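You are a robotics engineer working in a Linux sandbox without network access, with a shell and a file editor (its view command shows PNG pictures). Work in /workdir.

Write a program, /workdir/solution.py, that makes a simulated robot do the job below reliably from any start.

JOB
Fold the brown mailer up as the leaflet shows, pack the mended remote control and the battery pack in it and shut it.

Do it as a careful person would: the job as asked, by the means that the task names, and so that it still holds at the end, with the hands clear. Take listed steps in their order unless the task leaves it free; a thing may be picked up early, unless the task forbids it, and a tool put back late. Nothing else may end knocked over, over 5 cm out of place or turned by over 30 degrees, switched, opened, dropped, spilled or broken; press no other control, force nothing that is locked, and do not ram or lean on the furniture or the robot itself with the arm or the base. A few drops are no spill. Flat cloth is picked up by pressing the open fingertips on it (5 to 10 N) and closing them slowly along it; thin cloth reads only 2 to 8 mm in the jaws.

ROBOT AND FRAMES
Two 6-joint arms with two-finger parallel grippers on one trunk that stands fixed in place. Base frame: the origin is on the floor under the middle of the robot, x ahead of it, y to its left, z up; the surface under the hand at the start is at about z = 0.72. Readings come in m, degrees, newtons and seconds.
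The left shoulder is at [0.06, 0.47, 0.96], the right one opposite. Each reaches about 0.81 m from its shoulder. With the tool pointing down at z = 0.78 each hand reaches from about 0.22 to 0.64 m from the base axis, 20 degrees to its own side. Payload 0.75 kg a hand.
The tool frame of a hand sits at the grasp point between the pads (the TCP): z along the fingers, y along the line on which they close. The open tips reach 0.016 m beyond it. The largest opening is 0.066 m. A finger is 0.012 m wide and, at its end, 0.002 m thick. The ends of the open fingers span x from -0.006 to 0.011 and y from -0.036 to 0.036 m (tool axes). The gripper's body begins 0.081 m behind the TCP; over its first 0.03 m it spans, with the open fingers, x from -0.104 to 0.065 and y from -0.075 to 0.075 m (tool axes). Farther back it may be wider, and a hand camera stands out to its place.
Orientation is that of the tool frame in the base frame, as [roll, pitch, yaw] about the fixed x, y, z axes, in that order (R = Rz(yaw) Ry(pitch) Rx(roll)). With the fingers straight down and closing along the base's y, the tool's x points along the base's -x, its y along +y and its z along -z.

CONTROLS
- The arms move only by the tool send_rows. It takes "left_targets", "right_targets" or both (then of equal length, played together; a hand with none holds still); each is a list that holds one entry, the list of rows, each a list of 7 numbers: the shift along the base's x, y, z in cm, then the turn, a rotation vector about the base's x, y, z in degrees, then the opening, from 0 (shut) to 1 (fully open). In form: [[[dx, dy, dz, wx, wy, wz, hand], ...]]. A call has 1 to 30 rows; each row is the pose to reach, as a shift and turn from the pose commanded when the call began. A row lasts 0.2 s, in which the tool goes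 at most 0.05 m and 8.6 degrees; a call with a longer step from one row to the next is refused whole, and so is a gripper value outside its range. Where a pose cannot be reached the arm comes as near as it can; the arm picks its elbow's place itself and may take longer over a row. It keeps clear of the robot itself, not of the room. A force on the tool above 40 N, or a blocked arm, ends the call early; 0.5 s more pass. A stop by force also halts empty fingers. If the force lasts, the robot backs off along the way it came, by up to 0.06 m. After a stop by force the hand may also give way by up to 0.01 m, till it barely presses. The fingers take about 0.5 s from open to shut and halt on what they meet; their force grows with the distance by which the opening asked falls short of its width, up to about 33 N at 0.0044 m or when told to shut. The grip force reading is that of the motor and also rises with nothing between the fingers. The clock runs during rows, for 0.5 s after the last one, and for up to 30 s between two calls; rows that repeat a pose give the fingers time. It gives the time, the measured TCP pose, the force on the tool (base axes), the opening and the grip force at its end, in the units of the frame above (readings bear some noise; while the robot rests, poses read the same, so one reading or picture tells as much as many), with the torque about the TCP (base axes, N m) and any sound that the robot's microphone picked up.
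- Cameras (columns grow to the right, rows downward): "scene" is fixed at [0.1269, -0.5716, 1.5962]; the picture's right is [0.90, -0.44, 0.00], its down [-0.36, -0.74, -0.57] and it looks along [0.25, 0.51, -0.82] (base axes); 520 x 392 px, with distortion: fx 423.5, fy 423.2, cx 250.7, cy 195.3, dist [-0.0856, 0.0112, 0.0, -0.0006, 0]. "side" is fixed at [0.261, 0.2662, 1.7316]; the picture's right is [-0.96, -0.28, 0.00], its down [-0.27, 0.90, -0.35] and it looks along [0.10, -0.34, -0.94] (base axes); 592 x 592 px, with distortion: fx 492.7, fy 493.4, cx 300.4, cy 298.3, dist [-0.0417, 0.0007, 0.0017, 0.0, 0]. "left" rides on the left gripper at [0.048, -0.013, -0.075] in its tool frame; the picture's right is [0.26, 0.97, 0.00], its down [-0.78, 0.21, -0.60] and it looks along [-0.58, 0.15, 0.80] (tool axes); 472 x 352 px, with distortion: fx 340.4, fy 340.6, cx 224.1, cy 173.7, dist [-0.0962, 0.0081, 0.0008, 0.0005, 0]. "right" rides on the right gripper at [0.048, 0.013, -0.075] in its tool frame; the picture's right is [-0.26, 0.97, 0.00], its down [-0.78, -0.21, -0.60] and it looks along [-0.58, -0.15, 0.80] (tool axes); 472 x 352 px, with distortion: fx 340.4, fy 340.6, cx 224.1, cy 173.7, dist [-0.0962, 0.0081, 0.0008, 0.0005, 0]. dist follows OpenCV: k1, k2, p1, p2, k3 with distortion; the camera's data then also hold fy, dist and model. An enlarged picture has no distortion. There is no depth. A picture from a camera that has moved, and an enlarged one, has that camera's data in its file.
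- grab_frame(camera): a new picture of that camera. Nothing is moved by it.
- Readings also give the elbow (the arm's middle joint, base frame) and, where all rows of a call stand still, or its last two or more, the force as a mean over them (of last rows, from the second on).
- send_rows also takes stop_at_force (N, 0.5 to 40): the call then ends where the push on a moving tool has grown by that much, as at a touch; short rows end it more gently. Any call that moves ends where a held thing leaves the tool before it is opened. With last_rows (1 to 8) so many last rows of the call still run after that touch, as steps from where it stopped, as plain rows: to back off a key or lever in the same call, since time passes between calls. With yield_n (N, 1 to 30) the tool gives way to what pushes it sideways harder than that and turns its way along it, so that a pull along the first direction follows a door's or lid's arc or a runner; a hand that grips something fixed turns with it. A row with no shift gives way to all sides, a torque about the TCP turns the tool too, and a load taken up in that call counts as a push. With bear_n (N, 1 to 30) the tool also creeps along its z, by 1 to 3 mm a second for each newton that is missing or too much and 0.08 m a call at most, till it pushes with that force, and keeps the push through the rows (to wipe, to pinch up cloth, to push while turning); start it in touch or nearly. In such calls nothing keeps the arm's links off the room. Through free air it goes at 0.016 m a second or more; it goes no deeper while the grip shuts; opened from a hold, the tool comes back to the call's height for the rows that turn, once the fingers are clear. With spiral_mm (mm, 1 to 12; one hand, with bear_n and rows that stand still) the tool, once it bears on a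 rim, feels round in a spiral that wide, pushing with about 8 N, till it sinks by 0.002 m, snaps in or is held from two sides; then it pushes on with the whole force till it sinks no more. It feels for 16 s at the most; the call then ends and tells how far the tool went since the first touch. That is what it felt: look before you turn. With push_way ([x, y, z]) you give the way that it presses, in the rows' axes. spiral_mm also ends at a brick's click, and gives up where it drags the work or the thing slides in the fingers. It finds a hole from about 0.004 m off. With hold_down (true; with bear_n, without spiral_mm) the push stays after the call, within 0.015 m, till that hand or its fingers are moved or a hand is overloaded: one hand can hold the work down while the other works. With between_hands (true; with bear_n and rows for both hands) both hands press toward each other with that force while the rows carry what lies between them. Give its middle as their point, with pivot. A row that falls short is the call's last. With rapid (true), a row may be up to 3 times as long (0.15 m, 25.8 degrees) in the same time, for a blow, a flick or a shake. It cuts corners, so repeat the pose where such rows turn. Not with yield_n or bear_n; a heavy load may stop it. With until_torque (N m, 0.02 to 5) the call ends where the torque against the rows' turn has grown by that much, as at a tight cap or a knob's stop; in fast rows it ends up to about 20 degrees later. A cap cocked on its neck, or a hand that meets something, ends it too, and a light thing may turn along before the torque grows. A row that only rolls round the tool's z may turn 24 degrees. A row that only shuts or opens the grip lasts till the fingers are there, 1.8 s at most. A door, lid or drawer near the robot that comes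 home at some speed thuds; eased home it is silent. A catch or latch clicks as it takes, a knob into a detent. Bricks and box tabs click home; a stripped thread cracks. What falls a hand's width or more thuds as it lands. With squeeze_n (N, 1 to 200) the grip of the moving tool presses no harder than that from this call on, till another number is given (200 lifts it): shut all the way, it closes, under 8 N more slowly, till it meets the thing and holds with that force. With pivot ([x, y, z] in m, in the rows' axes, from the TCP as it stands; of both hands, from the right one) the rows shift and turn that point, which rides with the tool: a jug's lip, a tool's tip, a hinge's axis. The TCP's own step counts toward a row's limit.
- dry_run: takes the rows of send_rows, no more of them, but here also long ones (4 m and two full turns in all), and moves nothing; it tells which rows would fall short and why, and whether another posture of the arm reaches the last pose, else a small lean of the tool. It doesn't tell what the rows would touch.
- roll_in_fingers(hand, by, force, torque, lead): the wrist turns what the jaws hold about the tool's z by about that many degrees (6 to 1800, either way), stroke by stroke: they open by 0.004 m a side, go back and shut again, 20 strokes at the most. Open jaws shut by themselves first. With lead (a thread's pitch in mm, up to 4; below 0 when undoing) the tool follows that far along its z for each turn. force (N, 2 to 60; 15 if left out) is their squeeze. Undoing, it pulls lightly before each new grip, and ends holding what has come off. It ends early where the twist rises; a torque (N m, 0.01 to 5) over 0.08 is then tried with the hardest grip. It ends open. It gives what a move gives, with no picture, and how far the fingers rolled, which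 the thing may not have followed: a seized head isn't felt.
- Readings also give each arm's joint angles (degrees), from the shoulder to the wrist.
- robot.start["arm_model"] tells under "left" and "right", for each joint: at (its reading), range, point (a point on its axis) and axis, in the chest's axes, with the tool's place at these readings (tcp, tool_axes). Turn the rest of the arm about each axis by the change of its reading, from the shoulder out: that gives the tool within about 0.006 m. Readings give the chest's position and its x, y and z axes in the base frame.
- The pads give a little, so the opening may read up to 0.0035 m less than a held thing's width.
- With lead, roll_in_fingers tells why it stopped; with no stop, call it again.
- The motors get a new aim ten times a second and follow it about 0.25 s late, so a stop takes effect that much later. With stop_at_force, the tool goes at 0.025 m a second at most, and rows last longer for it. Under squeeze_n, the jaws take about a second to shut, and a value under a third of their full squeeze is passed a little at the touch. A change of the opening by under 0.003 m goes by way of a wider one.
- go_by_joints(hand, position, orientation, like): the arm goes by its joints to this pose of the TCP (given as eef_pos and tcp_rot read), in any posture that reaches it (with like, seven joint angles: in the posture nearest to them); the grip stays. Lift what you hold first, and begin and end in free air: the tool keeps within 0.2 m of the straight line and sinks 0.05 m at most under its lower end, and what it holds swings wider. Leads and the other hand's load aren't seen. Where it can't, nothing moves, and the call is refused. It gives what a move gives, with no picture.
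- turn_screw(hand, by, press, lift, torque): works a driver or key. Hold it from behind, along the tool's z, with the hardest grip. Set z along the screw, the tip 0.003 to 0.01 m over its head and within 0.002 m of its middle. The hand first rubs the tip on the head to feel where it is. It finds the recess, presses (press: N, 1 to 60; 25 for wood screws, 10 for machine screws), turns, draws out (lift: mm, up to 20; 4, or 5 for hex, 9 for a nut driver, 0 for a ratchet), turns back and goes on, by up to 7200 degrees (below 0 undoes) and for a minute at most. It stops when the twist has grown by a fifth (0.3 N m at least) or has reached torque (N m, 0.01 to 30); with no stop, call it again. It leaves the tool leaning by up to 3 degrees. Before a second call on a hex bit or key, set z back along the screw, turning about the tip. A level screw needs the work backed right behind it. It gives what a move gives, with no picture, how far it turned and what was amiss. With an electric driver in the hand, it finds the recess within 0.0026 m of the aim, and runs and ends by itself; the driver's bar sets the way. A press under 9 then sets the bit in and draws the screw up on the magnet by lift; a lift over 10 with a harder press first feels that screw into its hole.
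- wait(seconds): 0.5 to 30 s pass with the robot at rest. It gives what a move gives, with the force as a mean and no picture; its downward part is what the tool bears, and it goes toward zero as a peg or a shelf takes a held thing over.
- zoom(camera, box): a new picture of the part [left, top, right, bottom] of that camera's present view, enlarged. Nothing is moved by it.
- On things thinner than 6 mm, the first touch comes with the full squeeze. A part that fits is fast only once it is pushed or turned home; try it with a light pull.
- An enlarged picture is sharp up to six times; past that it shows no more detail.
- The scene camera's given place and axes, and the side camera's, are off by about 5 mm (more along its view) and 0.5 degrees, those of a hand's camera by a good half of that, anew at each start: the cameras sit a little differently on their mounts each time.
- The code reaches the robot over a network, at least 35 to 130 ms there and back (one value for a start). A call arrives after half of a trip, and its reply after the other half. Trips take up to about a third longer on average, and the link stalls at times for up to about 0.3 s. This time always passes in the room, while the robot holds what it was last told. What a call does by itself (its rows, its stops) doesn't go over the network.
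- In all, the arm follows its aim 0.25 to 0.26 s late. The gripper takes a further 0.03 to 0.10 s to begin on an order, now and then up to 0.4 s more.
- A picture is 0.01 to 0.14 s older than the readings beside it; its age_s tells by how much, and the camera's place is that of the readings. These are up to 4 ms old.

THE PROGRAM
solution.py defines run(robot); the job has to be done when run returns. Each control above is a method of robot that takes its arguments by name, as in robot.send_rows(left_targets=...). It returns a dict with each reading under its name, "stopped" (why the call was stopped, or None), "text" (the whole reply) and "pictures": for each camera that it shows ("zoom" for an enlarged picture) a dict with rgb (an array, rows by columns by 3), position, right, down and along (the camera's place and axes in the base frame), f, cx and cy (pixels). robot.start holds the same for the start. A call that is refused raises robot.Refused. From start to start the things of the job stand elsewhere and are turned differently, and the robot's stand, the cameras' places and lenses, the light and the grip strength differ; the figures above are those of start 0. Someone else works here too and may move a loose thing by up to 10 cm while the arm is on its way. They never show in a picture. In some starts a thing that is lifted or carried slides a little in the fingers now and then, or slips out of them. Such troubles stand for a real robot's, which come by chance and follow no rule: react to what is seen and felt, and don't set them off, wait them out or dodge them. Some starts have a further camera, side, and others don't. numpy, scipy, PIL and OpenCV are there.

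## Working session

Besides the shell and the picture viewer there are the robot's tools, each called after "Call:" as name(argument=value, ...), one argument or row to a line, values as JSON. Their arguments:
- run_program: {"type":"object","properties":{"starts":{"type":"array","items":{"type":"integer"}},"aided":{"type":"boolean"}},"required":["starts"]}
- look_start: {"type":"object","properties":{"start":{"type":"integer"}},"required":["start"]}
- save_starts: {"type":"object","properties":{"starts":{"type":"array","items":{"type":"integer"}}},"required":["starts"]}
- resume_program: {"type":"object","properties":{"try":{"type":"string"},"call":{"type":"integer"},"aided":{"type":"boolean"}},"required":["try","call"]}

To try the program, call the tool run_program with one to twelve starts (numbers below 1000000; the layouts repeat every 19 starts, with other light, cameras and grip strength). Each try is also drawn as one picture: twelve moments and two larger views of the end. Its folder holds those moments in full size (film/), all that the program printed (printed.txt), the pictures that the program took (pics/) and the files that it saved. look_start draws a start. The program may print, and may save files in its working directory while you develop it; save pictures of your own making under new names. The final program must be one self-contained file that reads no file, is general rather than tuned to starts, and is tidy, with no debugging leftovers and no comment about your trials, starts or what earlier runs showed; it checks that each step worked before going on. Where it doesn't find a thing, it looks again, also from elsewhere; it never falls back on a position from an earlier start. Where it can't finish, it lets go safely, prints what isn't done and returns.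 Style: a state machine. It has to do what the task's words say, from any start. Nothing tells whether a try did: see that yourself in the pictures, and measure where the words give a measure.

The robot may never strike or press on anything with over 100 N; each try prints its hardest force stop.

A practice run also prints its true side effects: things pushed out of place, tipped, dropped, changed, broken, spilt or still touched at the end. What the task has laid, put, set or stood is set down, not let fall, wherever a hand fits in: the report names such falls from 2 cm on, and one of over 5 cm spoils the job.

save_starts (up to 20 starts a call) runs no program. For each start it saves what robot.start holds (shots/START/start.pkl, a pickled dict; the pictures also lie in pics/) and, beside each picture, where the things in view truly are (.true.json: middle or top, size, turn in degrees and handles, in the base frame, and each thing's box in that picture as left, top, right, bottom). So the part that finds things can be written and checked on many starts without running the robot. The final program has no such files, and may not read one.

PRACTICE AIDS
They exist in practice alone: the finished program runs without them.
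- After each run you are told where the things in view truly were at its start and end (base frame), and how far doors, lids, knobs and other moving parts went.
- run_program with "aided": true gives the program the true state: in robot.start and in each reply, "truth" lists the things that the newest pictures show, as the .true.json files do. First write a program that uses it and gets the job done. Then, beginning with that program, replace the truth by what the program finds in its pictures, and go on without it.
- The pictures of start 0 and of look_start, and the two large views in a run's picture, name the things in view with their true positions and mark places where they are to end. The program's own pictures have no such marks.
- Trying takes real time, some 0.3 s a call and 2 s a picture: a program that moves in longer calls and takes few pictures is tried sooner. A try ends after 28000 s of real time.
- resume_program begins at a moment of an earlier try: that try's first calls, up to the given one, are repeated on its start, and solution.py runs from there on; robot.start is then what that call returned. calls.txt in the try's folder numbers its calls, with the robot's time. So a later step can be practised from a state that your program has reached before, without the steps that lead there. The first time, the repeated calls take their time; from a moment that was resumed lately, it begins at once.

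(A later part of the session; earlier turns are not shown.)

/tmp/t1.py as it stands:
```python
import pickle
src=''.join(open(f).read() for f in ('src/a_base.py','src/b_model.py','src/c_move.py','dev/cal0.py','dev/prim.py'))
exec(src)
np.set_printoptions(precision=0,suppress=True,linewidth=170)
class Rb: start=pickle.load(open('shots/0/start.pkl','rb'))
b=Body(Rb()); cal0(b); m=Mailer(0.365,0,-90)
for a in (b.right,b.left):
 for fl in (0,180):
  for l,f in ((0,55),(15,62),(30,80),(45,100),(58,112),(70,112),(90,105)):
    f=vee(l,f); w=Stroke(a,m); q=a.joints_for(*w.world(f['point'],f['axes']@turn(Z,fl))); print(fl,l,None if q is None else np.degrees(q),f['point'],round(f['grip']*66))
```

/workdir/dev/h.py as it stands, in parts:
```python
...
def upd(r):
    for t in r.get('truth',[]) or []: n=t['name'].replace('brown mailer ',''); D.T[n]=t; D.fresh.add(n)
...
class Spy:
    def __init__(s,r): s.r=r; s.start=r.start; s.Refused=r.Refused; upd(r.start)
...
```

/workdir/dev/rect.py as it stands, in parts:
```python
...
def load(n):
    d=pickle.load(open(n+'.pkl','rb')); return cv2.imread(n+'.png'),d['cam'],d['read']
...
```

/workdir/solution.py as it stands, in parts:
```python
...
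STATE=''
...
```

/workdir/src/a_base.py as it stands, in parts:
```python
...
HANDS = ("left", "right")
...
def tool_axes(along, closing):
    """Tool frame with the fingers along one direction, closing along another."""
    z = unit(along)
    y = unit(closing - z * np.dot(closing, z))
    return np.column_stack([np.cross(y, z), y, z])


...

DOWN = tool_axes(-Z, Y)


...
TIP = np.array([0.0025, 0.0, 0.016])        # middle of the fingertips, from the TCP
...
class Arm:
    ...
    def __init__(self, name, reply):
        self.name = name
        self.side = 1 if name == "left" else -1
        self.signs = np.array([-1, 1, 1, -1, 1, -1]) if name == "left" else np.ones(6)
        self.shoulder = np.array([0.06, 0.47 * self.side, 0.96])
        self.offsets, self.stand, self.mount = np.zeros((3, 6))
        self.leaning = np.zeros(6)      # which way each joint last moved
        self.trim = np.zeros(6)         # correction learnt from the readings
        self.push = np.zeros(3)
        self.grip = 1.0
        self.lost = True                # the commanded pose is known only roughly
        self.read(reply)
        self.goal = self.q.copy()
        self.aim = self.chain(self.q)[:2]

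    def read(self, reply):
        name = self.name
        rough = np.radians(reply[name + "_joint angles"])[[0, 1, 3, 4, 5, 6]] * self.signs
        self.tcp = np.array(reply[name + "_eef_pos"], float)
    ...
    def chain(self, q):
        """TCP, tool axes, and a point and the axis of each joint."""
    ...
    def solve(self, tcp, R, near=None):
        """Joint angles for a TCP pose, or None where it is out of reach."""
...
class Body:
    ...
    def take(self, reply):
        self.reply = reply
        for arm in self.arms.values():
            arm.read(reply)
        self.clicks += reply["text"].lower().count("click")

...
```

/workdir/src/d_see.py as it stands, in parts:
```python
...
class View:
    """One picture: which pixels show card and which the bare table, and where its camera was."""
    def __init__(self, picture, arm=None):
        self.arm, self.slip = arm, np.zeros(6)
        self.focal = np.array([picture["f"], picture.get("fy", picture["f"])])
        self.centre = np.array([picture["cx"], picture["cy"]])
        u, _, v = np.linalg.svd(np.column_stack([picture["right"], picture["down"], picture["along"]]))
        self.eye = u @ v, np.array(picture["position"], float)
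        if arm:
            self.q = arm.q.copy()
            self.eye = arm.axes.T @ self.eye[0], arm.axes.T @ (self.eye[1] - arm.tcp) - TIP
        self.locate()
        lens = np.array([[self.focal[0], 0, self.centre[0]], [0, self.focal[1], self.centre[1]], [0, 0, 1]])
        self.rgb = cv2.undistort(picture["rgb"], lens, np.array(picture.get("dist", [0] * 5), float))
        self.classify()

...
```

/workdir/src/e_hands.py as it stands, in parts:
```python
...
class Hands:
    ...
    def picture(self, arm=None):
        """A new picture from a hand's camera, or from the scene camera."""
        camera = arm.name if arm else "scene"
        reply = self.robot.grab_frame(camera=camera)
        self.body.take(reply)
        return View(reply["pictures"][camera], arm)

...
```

```bash
cd /workdir && cat src/f_job.py src/z_run.py; cat dev/h.py dev/mk2.py dev/t1.py
```

```text
# ---------------------------------------------------------------- the job

FLAT_PLACE, WORK_PLACE = vec(315, 0, -90), vec(385, 0, -90)
PINCH_TILTS = (-2.5, -3.2, -2.0)
EARS = [(name, side) for side in (1, -1) for name in ("back ear", "front ear")]
VANTAGES = [(370, -340), (460, -230), (400, -450), (300, -240)]

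# Each item, its turn on the table as the hand likes it, the hand's axes on it, its width in the jaws,
# its place in the tray, and where it is lowered from.
PACKING = [
    (Item("remote control", "dark", (128, 42, 16)), 0, stance(0, 83, 180), 42, vec(0, -8, 0), vec(0, -26, 66)),
    (Item("battery pack", "yellow", (56, 34, 16)), 90, turn(X, 25) @ stance(0, 90, -90), 56,
     vec(0, 35, 0), vec(0, -35, 70))]


class Job(Hands):
    """A state machine: each state does one thing, looks at the result and names the next state."""

    def __init__(self, robot):
        super().__init__(robot)
        self.attempts = Counter()
        self.unpacked = list(PACKING)

    def attempt(self, what, limit=4):
        """Count an attempt and tell its number, from 0; give up after the limit."""
        self.attempts[what] += 1
        if self.attempts[what] > limit:
            raise GiveUp("could not " + what)
        return self.attempts[what] - 1

    def tilt(self, what):
        return PINCH_TILTS[self.attempt(what, 6) % len(PINCH_TILTS)]

    def off(self, place, distance, degrees):
        away = self.mailer.state[:3] - place
        return np.linalg.norm(away[:2]) > distance or abs(away[2]) > degrees

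    def bring_to(self, place, distance=14, degrees=4):
        while self.off(place, distance, degrees):
            self.attempt("slide the mailer into place", 10)
            self.slide(place)
            self.look()

    def begin(self):
        self.attempt("find the flat mailer", 3)
        self.survey()
        self.look()
        return "side creases"

    def side_creases(self):
        self.bring_to(FLAT_PLACE, 8, 3)
        arms = [arm for arm in (self.right, self.left) if self.mailer["top", -arm.side] < 9]
        if not arms:
            return "lid up"
        self.pinch_up(arms[0], SIDE_PINCH, self.tilt("lift the %s side" % arms[0].name), 50, (13, 12))
        self.mailer["top", -arms[0].side] = 12
        self.look(("top", -arms[0].side))
        return "side creases"

    def lid_up(self):
        if self.mailer["back"] > 28:
            return "front wall"
        self.bring_to(FLAT_PLACE, 8, 3)
        self.raise_back(self.tilt("lift the lid off the table"))
        self.look("back", "lid")
        return "lid up"

    def front_wall(self):
        if self.mailer["front"] > 78:
            return "back wall"
        self.bring_to(WORK_PLACE, 10, 3)
        if self.mailer["front"] < 8.5:
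            self.pinch_up(self.right, FRONT_PINCH, self.tilt("lift the front wall"), 46, (10, 8))
            self.mailer["front"] = 13
        else:
            self.attempt("fold the front wall up")
            self.fold_front()
        self.look("front", ("front ear", 1), ("front ear", -1))
        return "front wall"

    def back_wall(self):
        if self.mailer["back"] > 78:
            return "ears"
        self.bring_to(WORK_PLACE)
        self.attempt("fold the back wall up")
        self.fold_back()
        self.look("back", "lid", ("back ear", 1), ("back ear", -1))
        return "back wall"

    def ears(self):
        self.bring_to(WORK_PLACE, 22, 6)
        for arm in (self.right, self.left):
            ends = [end for end, name in ((1, "back ear"), (-1, "front ear")) if self.mailer[name, -arm.side] < 76]
            if ends:
                self.attempt("fold the %s ears in" % arm.name)
                self.hold_side(self.other(arm))
                for end in ends:
                    self.fold_ear(arm, end)
                self.play(self.lifting(self.other(arm)))
                self.look("front", "back", ("back ear", -arm.side), ("front ear", -arm.side))
                return "ears"
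        return "walls upright"

    def walls_upright(self):
        leaning = [wall for wall in ("front", "back") if self.mailer[wall] < 84]
        if not leaning or self.attempt("set the walls upright", 99) >= 2:
            return "side walls"
        self.hold_side(self.right)
        if "front" in leaning:
            self.right_front(self.left)
        if "back" in leaning:
            self.right_back(self.left)
        self.play(self.lifting(self.right))
        self.look("front", "back")
        return "walls upright"

    def side_walls(self):
        for arm in (self.right, self.left):
            creases = [(name, -arm.side) for name in ("outer", "top", "inner")]
            if sum(self.mailer[crease] for crease in creases) < 255:
                self.attempt("lock the %s side wall" % arm.name)
                self.clamp(self.other(arm), 45, 10)
                if self.mailer[creases[0]] < 30:
                    self.raise_side(arm)
                    self.look(*creases, arm=arm)
                if self.mailer[creases[0]] >= 30:
                    self.roll_side(arm)
                self.unclamp(self.other(arm))
                self.look(*creases)
                return "side walls"
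        return "pack"

    def find(self, item):
        """Look for an item from above, from one place after another."""
        for place in VANTAGES:
            self.play(Stroke(self.right, Place(*place, 180)).fly(vec(20, 0, 250), stance(0, 58, 180), 1).stay(2))
            if spot(item, [self.picture(self.right)]):
                return
        raise Trouble("the %s is not seen" % item.name)

    def pack(self):
        if not self.unpacked:
            return "lid flaps"
        (item, yaw, axes, width, goal, above), arm = self.unpacked[0], self.right
        self.attempt("pack the " + item.name, 6)
        self.find(item)
        point = 4 * Z + heel(axes)
        for _ in range(3):
            item.state[2] = yaw + (item.state[2] - yaw + 90) % 180 - 90
            before = item.origin
            self.play(Stroke(arm, item).fly(point + 100 * Z + 35 * unit(axes[:, 0] * [1, 1, 0]), axes, 1).stay(2))
            if not spot(item, [self.picture(arm)]):
                return "pack"
            if np.linalg.norm(item.origin - before) < 0.015:
                break
        item.state[2] = yaw + (item.state[2] - yaw + 90) % 180 - 90
        self.go(Stroke(arm, item).move(point + 28 * Z, axes))
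        self.play(Stroke(arm, item).move(point, step=8).stay())
        self.play(Stroke(arm, item).move(grip=0).stay(2), squeeze_n=20)
        if abs(arm.opening * 1000 - width + 1) > 4:
            self.play(Stroke(arm, item).shift(0, 0, 1, grip=1).stay(2).shift(0, 0, 100), squeeze_n=200)
            return "pack"
        self.body.carrying = True
        self.play(Stroke(arm, item).move(point + 38 * Z, step=12))
        point = point + goal + 3.5 * Z
        self.go(self.way(arm).fly(vec(240, -10, 48), axes).move(vec(190, -30, 105)).move(point + above + vec(0, -8, 22))
                .move(point + above))
        self.play(self.way(arm).move(point + 0.15 * above, step=10).move(point, step=3).move(push=-2 * Z))
        self.body.carrying = False
        self.play(self.way(arm).shift(0, 0, 0.5, grip=min(1, (width + 6) / 66), push=0 * Z).stay(2)
                  .move(point + above, step=12).shift(0, -15, 30).move(vec(170, -40, 150)), squeeze_n=200)
        self.unpacked.pop(0)
        self.look()
        return "pack"

    def lid_flaps(self):
        for arm in (self.right, self.left):
            wing, flap = ("wing", -arm.side), arm is self.right and self.mailer["flap"] < 40
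            if flap or self.mailer[wing] < 80:
                self.attempt("fold the lid's flaps with the %s hand" % arm.name)
                self.clamp(self.other(arm), -45, 14)
                if flap:
                    self.fold_flap(arm)
                if self.mailer[wing] < 80:
                    self.fold_wing(arm)
                self.unclamp(self.other(arm))
                self.look(wing, "flap")
                return "lid flaps"
        return "shut"

    def shut(self):
        if self.mailer["lid"] > 84:
            return None
        self.attempt("shut the lid")
        self.shut_lid()
        self.look("lid", "flap", ("wing", 1), ("wing", -1))
        return "shut"

    def recover(self):
        self.attempt("go on after mishaps", 8)
        self.body.carrying = False
        self.let_go()
        self.look(*NAMES[1:])

    def run(self, state="begin"):
        upset = False
        try:
            while state:
                try:
                    if upset:
                        self.recover()
                    upset = False
                    state = getattr(self, state.replace(" ", "_"))()
                except (Trouble, self.robot.Refused) as trouble:
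                    print("%s: %s" % (state, trouble))
                    upset = True
            print("The mailer is folded, packed and shut.")
        except GiveUp as reason:
            print("Not done: %s; the steps from '%s' on are left." % (reason, state))


def run(robot):
    Job(robot).run()

# ======== development harness
import pickle, time, base64, traceback, zlib
from PIL import Image
np.set_printoptions(precision=1,suppress=True,linewidth=170)
TN={'front':'front wall','back':'back wall','lid':'lid','flap':'tuck flap'}
for s_,n_ in ((1,'right'),(-1,'left')):
    for a_,b_ in (('front ear','front ear'),('back ear','back ear'),('wing','lid wing'),('outer','outer wall'),('top','wall top'),('inner','inner wall')): TN[a_,s_]=n_+' '+b_
def short(n): return n if isinstance(n,str) else ('R' if n[1]>0 else 'L')+''.join(w[0] for w in n[0].split())
class D: T={}; fresh=set(); gauge=np.zeros(3); calls=0; k=0; job=None; marks=0; pics={}; cpu=0
def upd(r):
    for t in r.get('truth',[]) or []: n=t['name'].replace('brown mailer ',''); D.T[n]=t; D.fresh.add(n)
def to_mine(x,y,yaw):
    p=turn(Z,D.gauge[2])[:2,:2]@[x-330,y]+[330,0]+D.gauge[:2]; return np.r_[p,yaw+D.gauge[2]]
def truth(like):
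    m=Mailer(0,0,0); m.state[3:]=like[3:]; known=np.zeros(len(like),bool); known[:3]=True
    for k,n in TN.items():
        if n in D.fresh: m[k]=D.T[n]['now']; known[figure(k)]=True
    F=m.frames(); A=[[0,0]]; B=[D.T['brown mailer']['centre'][:2]]
    for k,n in TN.items():
        i=q=NAMES.index(k); ok=True
        while q: ok&=known[q+2]; q=PARENT[q]
        if not ok or not isinstance(k,str) and k[0] not in('outer','top','inner'): continue
        A.append((F[0][i]@HINGE[i]+F[1][i])[:2]); B.append(D.T[n]['pivot'][:2])
        P=OUTLINES[i]; c=np.r_[(P.min(0)+P.max(0))/2,1.5]
        if k in('front','back','lid') or k[0] in('outer','top'): A.append((F[0][i]@c+F[1][i])[:2]); B.append(D.T[n]['centre'][:2])
    A=np.array(A);B=np.array(B)*1000; a=A-A.mean(0); b=B-B.mean(0); y0=np.radians(D.T['brown mailer']['yaw'])
    yaw=np.arctan2((a[:,0]*b[:,1]-a[:,1]*b[:,0]).sum()+1000*np.sin(y0),(a*b).sum()+1000*np.cos(y0))
    m.state[:3]=to_mine(*(B.mean(0)-rot_z(yaw)[:2,:2]@A.mean(0)),np.degrees(yaw)); return m.state,known
class Spy:
    def __init__(s,r): s.r=r; s.start=r.start; s.Refused=r.Refused; upd(r.start)
    def __getattr__(s,n):
        def f(**k):
            D.calls+=1
            if n not in('grab_frame','zoom'): D.fresh=set()
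            r=getattr(s.r,n)(**k); upd(r)
            if r.get('stopped'): print('   STOP',r['stopped'][:75])
            for line in r['text'].split('\n'):
                if any(w in line.lower() for w in ('click','thud','sound','crack','heard','short','reach')): print('   TEXT',line[:200])
            return r
        return f
_init=View.__init__
def init(s,p,arm=None):
    _init(s,p,arm); s.raw=(p,pickle.loads(pickle.dumps(arm.__dict__)) if arm else None)
View.__init__=init
def dump(kind,views,**more):
    D.k+=1; name='%s%02d'%(kind,D.k)
    raws=[(dict(p,rgb=cv2.imencode('.png',p['rgb'])[1].tobytes()),a) for p,a in (v.raw for v in views)]
    pickle.dump(dict(views=raws,T=D.T,fresh=D.fresh,gauge=D.gauge,**more),open(name+'.pkl','wb')); return name
def show(st,known=None,ref=None,lim=3):
    return ' '.join('%s=%.0f'%(short(n),st[figure(n)]) for n in NAMES[1:] if (known is None or known[figure(n)]) and abs(st[figure(n)]-(0 if ref is None else ref[figure(n)]))>=lim)
_measure=measure
def measure(m,views,creases):
    before=m.state.copy(); t0=time.process_time(); ok=_measure(m,views,creases); got=m.state.copy(); cpu=time.process_time()-t0
    if 'brown mailer' not in D.T:
        name=dump('look',views,before=before,creases=creases,got=got); print(name,'%.0fs'%D.job.body.reply['clock'],ok,got[:3],show(got,ref=D.last,lim=2.5)); D.last=got; return ok
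    tr,known=truth(got); name=dump('look',views,before=before,creases=creases,truth=tr,known=known,got=got)
    want=np.array([n in creases and len(creases)<8 for n in NAMES[1:]]); e=got-tr
    print(name,'%.0fs'%D.job.body.reply['clock'],tr[:3],show(tr,known,np.where(np.r_[0,0,0,want],-999,D.last),2.5),'| err',e[:3],show(e,known,lim=3.5),'' if ok else 'NOT OK')
    D.last=np.where(known,tr,D.last)
    if TRUST: m.state[:]=np.where(known,tr,before); return True
    return ok
D.last=np.zeros(19)
_spot=spot
def spot(it,views):
    ok=_spot(it,views); t=[x for n,x in D.T.items() if it.name in n]
    if not t: print(dump('item',views,item=it.name),ok,it.state); return ok
    t=t[0]; tr=to_mine(*np.array(t['centre'][:2])*1000,t['yaw']+90*(it.colour=='dark')); e=it.state-tr; e[2]=(e[2]+90)%180-90
    print(dump('item',views,item=it.name,truth=tr),ok,tr,'err',e)
    if TRUST: it.state[:]=tr; return True
    return ok
_survey=Hands.survey
def survey(s):
    views=_survey(s)
    if 'brown mailer' in D.T:
        tr=truth(s.mailer.state)[0]; D.gauge=np.r_[0,0,s.mailer.state[2]-tr[2]]; D.gauge[:2]=s.mailer.state[:2]-to_mine(*tr[:3])[:2]
    print(dump('survey',views,got=s.mailer.state),'gauge',D.gauge,[np.degrees(a.offsets) for a in s.arms]); return views
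Hands.survey=survey
def mark(job,state):
    D.marks+=1; S=dict(arms={a.name:a.__dict__ for a in job.arms},mailer=job.mailer.state,attempts=job.attempts,unpacked=len(job.unpacked),state=state,gauge=D.gauge,last=D.last,clock=job.body.reply['clock'],calls=D.calls)
    pickle.dump(S,open('mark%02d.pkl'%D.marks,'wb')); print('-- m%d %s (call %d)'%(D.marks,state,D.calls)) if state!=D.state else None; D.state=state
    if state==STOP_AT: raise SystemExit
D.state=None
for n_ in 'begin side_creases lid_up front_wall back_wall ears walls_upright side_walls pack lid_flaps shut'.split():
    def w_(s,f=getattr(Job,n_),n=n_): mark(s,n); return f(s)
    setattr(Job,n_,w_)
def note(job,arm,tag=''):
    w=job.way(arm); tr,known=truth(job.mailer.state); F=w.frame
    print('    ',tag,arm.name[0],'miss',arm.miss()@F*1000,'F',arm.force@F,'op %.1f'%(arm.opening*1000),'box',tr[:3]-job.mailer.state[:3],show(tr,known,job.mailer.state,4))
_play=Body.play
def play(s,*ways,**o):
    _play(s,*ways,**o); st=[f for f in traceback.extract_stack() if f.name in NOTES]
    if st and 'brown mailer' in D.T and not any(f.name in('settle','go','stand_back','resume') for f in traceback.extract_stack()): note(D.job,ways[0].arm,'%s:%d'%(st[-1].name,st[-1].lineno))
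Body.play=play
def setup(robot):
    job=D.job=Job(Spy(robot)); state='begin'
    if STATE:
        S=pickle.loads(base64.b64decode(STATE))
        for a in job.arms: a.__dict__.update(S['arms'][a.name])
        job.mailer.state[:]=S['mailer']; job.attempts=S['attempts']; job.unpacked=job.unpacked[2-S['unpacked']:]; state=S['state']; D.gauge=S['gauge']; D.last=S['last']; D.calls=S['calls']
    return job,state
def run(robot):
    job,state=setup(robot)
    try: job.run(state)
    except SystemExit: pass
import sys,glob,base64,pickle,re
# mk2.py [TRUST=1] [STOP_AT='x'] [NOTES=[..]] [FROM='run/mark'] [EXTRA='file']
o=dict(TRUST=0,STOP_AT=None,NOTES=[],FROM=None,EXTRA=None)
for a in sys.argv[1:]: k,v=a.split('=',1); o[k]=v.split(',') if k=='NOTES' else int(v) if k=='TRUST' else v
src=''.join(open(f).read() for f in sorted(glob.glob('/workdir/src/[a-y]_*.py'))); st=''
if o['FROM']:
    r,k=o['FROM'].split('/'); D=glob.glob('/workdir/runs/%03d_*'%int(r))[0]; raw=open(D+'/mark%02d.pkl'%int(k),'rb').read(); st=base64.b64encode(raw).decode(); S=pickle.loads(raw)
    print(D.split('/')[-1],S['state'],'clock',S['clock'],[l.strip()[:40] for l in open(D+'/calls.txt') if l.split()[0].isdigit() and abs(int(l.split()[0])-S['calls'])<=1],'call',S['calls'])
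s=src+'\nSTATE=%r\n'%st+''.join('%s=%r\n'%(k,o[k]) for k in ('TRUST','STOP_AT','NOTES'))+open('/workdir/dev/h.py').read()+(open(o['EXTRA']).read() if o['EXTRA'] else '')
compile(s,'solution.py','exec'); open('/workdir/solution.py','w').write(s)
def run(robot):
    job,state=setup(robot); L,R=job.arms; b=job.body
    job.survey(); job.look()
    def rd(t): print(t,L.tcp*1000,R.tcp*1000)
    job.play(Stroke(R,BENCH).fly(vec(260,-30,40),stance(0,70,0),0).stay(3)); rd('before')
    b.steer(R,*R.command(R.goal,0*Z)); rd('joints'); b.wait(1); rd('wait'); b.steer(R,*R.command(R.goal,0*Z)); rd('joints'); b.wait(1); rd('wait')
    b.take(job.robot.send_rows(right_targets=[[[0,0,-0.5*k,0,0,0,0] for k in range(1,14)]],stop_at_force=6)); rd('stop'); b.wait(1); rd('wait')
    b.take(job.robot.send_rows(right_targets=[[[0,0,0,0,0,0,0]]])); rd('still'); b.take(job.robot.send_rows(left_targets=[[[0,0,0,0,0,0,1]]])); rd('still')
    b.take(job.robot.send_rows(right_targets=[[[0,0,3,0,0,0,0]]]))
```

```bash
cd /workdir; cat dev/lib.py; ls runs/074_start0; cat runs/074_start0/printed.txt | tail -20; cat runs/074_start0/calls.txt | tail
```

```text
import glob,pickle,json,time,sys,os
for f in sorted(glob.glob('/workdir/src/[a-y]_*.py')): exec(compile(open(f).read(),f,'exec'))
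sys.path.insert(0,'/workdir/dev'); from mont import mont
np.set_printoptions(precision=1,suppress=True,linewidth=190)
def overlay(v,m,scale=2):
    im=cv2.resize(v.rgb[...,::-1].copy(),None,fx=scale,fy=scale,interpolation=cv2.INTER_CUBIC)
    im=np.clip(255*(im/255.)**0.75,0,255).astype(np.uint8)
    pts,panel,tg,nr,w=v.matches(m.frames(),2); px=v.project(pts)
    for p,t,ww in zip(px,tg,w):
        ok=ww>0 and np.linalg.norm(p-t)<1.5
        cv2.circle(im,tuple(np.round((p+0.5)*scale-0.5).astype(int).tolist()),1,((0,255,0) if ww>0.5 else (255,255,0)) if ok else (0,0,255),-1)
    return im
calls.txt
film
film.png
pics
printed.txt
solution.py
  File "<frozen runpy>", line 88, in _run_code
  File "solution.py", line 1647, in run
    job.survey(); job.look()
    ~~~~~~~~~~^^
  File "solution.py", line 1613, in survey
    views=_survey(s)
  File "solution.py", line 1019, in survey
    scene = self.picture()
  File "solution.py", line 996, in picture
    self.body.take(reply)
    ~~~~~~~~~~~~~~^^^^^^^
  File "solution.py", line 270, in take
    arm.read(reply)
    ~~~~~~~~^^^^^^^
  File "solution.py", line 103, in read
    rough = np.radians(reply[name + "_joint angles"])[[0, 1, 3, 4, 5, 6]] * self.signs
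                       ~~~~~^^^^^^^^^^^^^^^^^^^^^^^^
KeyError: 'left_joint angles'
1 2.9 s send_rows
2 3.7 s go_by_joints
3 4.6 s go_by_joints
4 4.8 s grab_frame
```

```bash
cd /workdir && python3 - <<'E'
import pickle,numpy as np
s=pickle.load(open('shots/0/start.pkl','rb'))
print({k:v for k,v in s['pictures']['left'].items() if k!='rgb'})
print(s['left_eef_pos'],s['left_tcp_rot'])
E
ls runs/074_start0/pics; cat runs/074_start0/pics/*.json | head -40
```

```text
{'position': array([0.3006, 0.0396, 1.0313]), 'right': array([-0.2519,  0.9675,  0.0211]), 'down': array([0.7843, 0.1914, 0.5901]), 'along': array([ 0.5669,  0.1652, -0.807 ]), 'f': 340.4, 'cx': 224.1, 'cy': 173.7, 'fy': 340.6, 'dist': array([-0.0962,  0.0081,  0.0008,  0.0005,  0.    ]), 'model': 'radial', 'age_s': 0.036}
[0.348, 0.0532, 0.9558] [178.9, -0.7, 179.8]
000_left.json
000_left.png
000_right.json
000_right.png
000_scene.json
000_scene.png
000_side.json
000_side.png
004_scene.json
004_scene.png
{"position": [0.3006, 0.0396, 1.0313], "right": [-0.2519, 0.9675, 0.0211], "down": [0.7843, 0.1914, 0.5901], "along": [0.5669, 0.1652, -0.807], "f": 340.4, "cx": 224.1, "cy": 173.7, "fy": 340.6, "dist": [-0.0962, 0.0081, 0.0008, 0.0005, 0], "model": "radial", "age_s": 0.036}{"position": [0.3053, -0.3125, 1.0362], "right": [0.2545, 0.9669, -0.0128], "down": [0.785, -0.199, 0.5867], "along": [0.5647, -0.1594, -0.8097], "f": 340.4, "cx": 224.1, "cy": 173.7, "fy": 340.6, "dist": [-0.0962, 0.0081, 0.0008, 0.0005, 0], "model": "radial", "age_s": 0.041}{"position": [0.1269, -0.5716, 1.5962], "right": [0.8987, -0.4386, 0.0], "down": [-0.3614, -0.7406, -0.5664], "along": [0.2484, 0.509, -0.8241], "f": 423.5, "cx": 250.7, "cy": 195.3, "fy": 423.2, "dist": [-0.0856, 0.0112, 0.0, -0.0006, 0], "model": "radial", "age_s":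 0.066}{"position": [0.261, 0.2662, 1.7316], "right": [-0.9587, -0.2844, 0.0], "down": [-0.2664, 0.8979, -0.3504], "along": [0.0996, -0.3359, -0.9366], "f": 492.7, "cx": 300.4, "cy": 298.3, "fy": 493.4, "dist": [-0.0417, 0.0007, 0.0017, 0.0, 0], "model": "radial", "age_s": 0.077}{"position": [0.1269, -0.5716, 1.5962], "right": [0.8987, -0.4386, 0.0], "down": [-0.3614, -0.7406, -0.5664], "along": [0.2484, 0.509, -0.8241], "f": 423.5, "cx": 250.7, "cy": 195.3, "fy": 423.2, "dist": [-0.0856, 0.0112, 0.0, -0.0006, 0], "model": "radial", "age_s": 0.063}
```

```bash
cd /workdir && python3 - <<'E'
import re
def sub(f,a,b):
    s=open(f).read(); assert s.count(a)==1,(f,a,s.count(a)); open(f,'w').write(s.replace(a,b))
sub('src/a_base.py','''DOWN = tool_axes(-Z, Y)
''','''def camera_pose(picture):
    u, _, v = np.linalg.svd(np.column_stack([picture["right"], picture["down"], picture["along"]]))
    return u @ v, np.array(picture["position"], float)
''')
sub('src/a_base.py','''        self.aim = self.chain(self.q)[:2]

''','''        self.aim = self.chain(self.q)[:2]
        axes, place = camera_pose(reply["pictures"][name])
        self.eye = self.axes.T @ axes, self.axes.T @ (place - self.tcp) - TIP       # the camera, from the fingertips

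''')
sub('src/d_see.py','''        u, _, v = np.linalg.svd(np.column_stack([picture["right"], picture["down"], picture["along"]]))
        self.eye = u @ v, np.array(picture["position"], float)
        if arm:
            self.q = arm.q.copy()
            self.eye = arm.axes.T @ self.eye[0], arm.axes.T @ (self.eye[1] - arm.tcp) - TIP
''','''        self.eye = axes, place = camera_pose(picture)
        if arm:
            self.eye, R = arm.eye, axes @ arm.eye[0].T
            self.q = arm.solve(place - R @ (arm.eye[1] + TIP), R, arm.q)
''')
sub('src/e_hands.py','''        reply = self.robot.grab_frame(camera=camera)
        self.body.take(reply)
        return View(reply["pictures"][camera], arm)''','''        return View(self.robot.grab_frame(camera=camera)["pictures"][camera], arm)''')
sub('dev/h.py','''    def __init__(s,r): s.r=r; s.start=r.start; s.Refused=r.Refused; upd(r.start)''','''    def __init__(s,r):
        s.r=r; s.start=dict(r.start); s.Refused=r.Refused; upd(r.start)
        if STATE: s.start['pictures']={n:dict(right=X,down=Y,along=Z,position=X) for n in HANDS}''')
sub('dev/h.py',"r['text'].split","r.get('text','').split")
E
grep -n "DOWN" src/*.py dev/dry2.py; cat dev/dry2.py | head -70; python3 dev/mk2.py TRUST=1 EXTRA=dev/t1.py
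```

```text
# dry run of the production moves: perfect arms; reach, slab, table, card, hand-hand
exec(open('/workdir/dev/lib.py').read()); import traceback
g=open('/workdir/dev/geo.py').read(); exec(g[g.index('def boxpts'):])
from scipy.spatial import cKDTree
EXEMPT={'raise_back':'back lid flap wing','fold_front':'front','fold_back':'back lid flap wing','fold_ear':'ear','right_front':'front','right_back':'back','raise_side':'outer top inner ear','roll_side':'outer top inner ear','clamp':'front','unclamp':'front','fold_flap':'flap','fold_wing':'wing','shut_lid':'lid flap wing back','pinch_up':'top inner'}
def short(n): return n if isinstance(n,str) else ('R' if n[1]>0 else 'L')+''.join(w[0] for w in n[0].split())
def dry(k,off=(0,0,0),lim=6,only=None,setup=None,state='begin'):
    class Rb: start=pickle.load(open('/workdir/shots/%d/start.pkl'%k,'rb')); Refused=KeyError
    t=json.load(open(glob.glob('/workdir/shots/%d/pics/*scene.true.json'%k)[0])); t=t if isinstance(t,list) else t.get('things',t)
    for f in glob.glob('/workdir/shots/%d/pics/*.true.json'%k): u=json.load(open(f)); t+=u if isinstance(u,list) else u['things']
    T={x['name']:x for x in t}; secs=[0]; seen=set()
    def play(s,*ways,**o):
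        n=max(len(w.rows) for w in ways); secs[0]+=0.2*n+0.6; worst={}; st=[f for f in traceback.extract_stack() if f.filename.endswith(('e_hands.py','f_job.py'))]; fn=[f.name for f in st]
        ex=' '.join(EXEMPT.get(f,'') for f in fn).split(); m=job.mailer; FR=m.frames()
        def put(k,v,i,l=''):
            if k not in worst or v<worst[k][0]: worst[k]=(round(float(v)),i,str(l))
        for w in ways: w.stay(n-len(w.rows))
        for i in range(n):
            for w in ways: a=w.arm; a.q=a.goal=w.rows[i][0]; a.grip=w.rows[i][1]; a.push=w.rows[i][2]; a.opening=0.066*a.grip
            if only and not set(only)&set(fn): continue
            C={}
            for h,a in s.arms.items(): tip,R=a.pose(); P,L=handpts(66*a.grip,-a.side); C[h]=tip*1000+P@R.T,L
            for w in ways:
                a=w.arm; P,L=C[a.name]; h=a.name[0]; q=a.q
                put(h+'room',np.degrees(min((q-JOINT_LOW).min(),(JOINT_HIGH-q).min(),abs(q[4]),q[2]-0.3)),i,np.degrees(q).round())
                mm=(L!='tip')&(L!='fing'); z=P[mm,2]-720; put(h+'table',z.min(),i,L[mm][z.argmin()])
                kk=np.maximum(P[:,0]-185,P[:,2]-840); put(h+'slab',kk.min(),i,L[kk.argmin()])
                for name,Rp,tp,poly in zip(NAMES,*FR,OUTLINES):
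                    if abs(Rp[2,2]-1)<1e-3 and tp[2]<725 or any(z in str(name) for z in ex): continue
                    p=(P-tp)@Rp; mm=(np.abs(p[:,2]-1.5)<9)&(L!='tip')
                    if mm.any(): sd=polyd(p[mm,:2],poly); dd=np.hypot(np.maximum(sd,0),p[mm,2]-1.5)-1.5; put(h+':'+short(name),dd.min()+4,i,L[mm][dd.argmin()])
            D=cKDTree(C['left'][0]).query(C['right'][0][::2])[0]; put('hands',D.min()-4-20*('survey' in fn),i,C['right'][1][::2][D.argmin()])
        if s.__dict__.get('width') and a.grip==0: a.opening=s.width/1000
        if fn[-1]=='nip': ways[0].arm.opening=0.06
        bad={k:v for k,v in worst.items() if v[0]<lim}; key=(st[-1].lineno,tuple(bad))
        if bad and key not in seen: seen.add(key); print(k,'>'.join(fn[1:]),st[-1].lineno,'of',n,bad)
    Body.play=play; Body.regain=Body.take=Body.settle=lambda s,*a,**k:None; Body.wait=lambda s,t:secs.__setitem__(0,secs[0]+t)
    job=Job(Rb); job.picture=lambda arm=None:None; first=[1]; G=globals()
    def measure(m,v,c):
        if m['front']>80 and first: first.pop(); m.state[:3]+=off; 
        if m['back ear',-1]>80 and m['front']==86: m['front']=m['back']=80
        job.body.width=0; return True
    def search(m,*a): x=T['brown mailer']; m.state[:3]=*np.array(x['centre'][:2])*1000,x['yaw']
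    def spot(it,v): x=[T[n] for n in T if it.name in n][0]; it.state[:]=*np.array(x['centre'][:2])*1000,x['yaw']+90*(it.colour=='dark'); job.body.width=it.size[it.colour=='dark']; return True
    G.update(measure=measure,search=search,spot=spot,fit=lambda *a,**k:None)
    def rec(): traceback.print_exc(limit=-4); raise GiveUp('dry')
    job.recover=lambda:(_ for _ in ()).throw(GiveUp('dry'))
    add=Way.add
    def add2(s,q):
        try: add0(s,q)
        except Trouble: print(k,'UNREACHABLE',[(f.name,f.lineno) for f in traceback.extract_stack() if f.filename.endswith(('e_hands.py','f_job.py'))][1:],None if q is None else np.degrees(q),np.degrees(s.q)); raise
    Way.add=add2
    if setup: setup(job)
    job.run(state); print(k,'%.0f s'%secs[0])
add0=Way.add
if __name__=='__main__':
    for k in eval(sys.argv[1]): dry(k,*[eval(a) for a in sys.argv[2:]])
```

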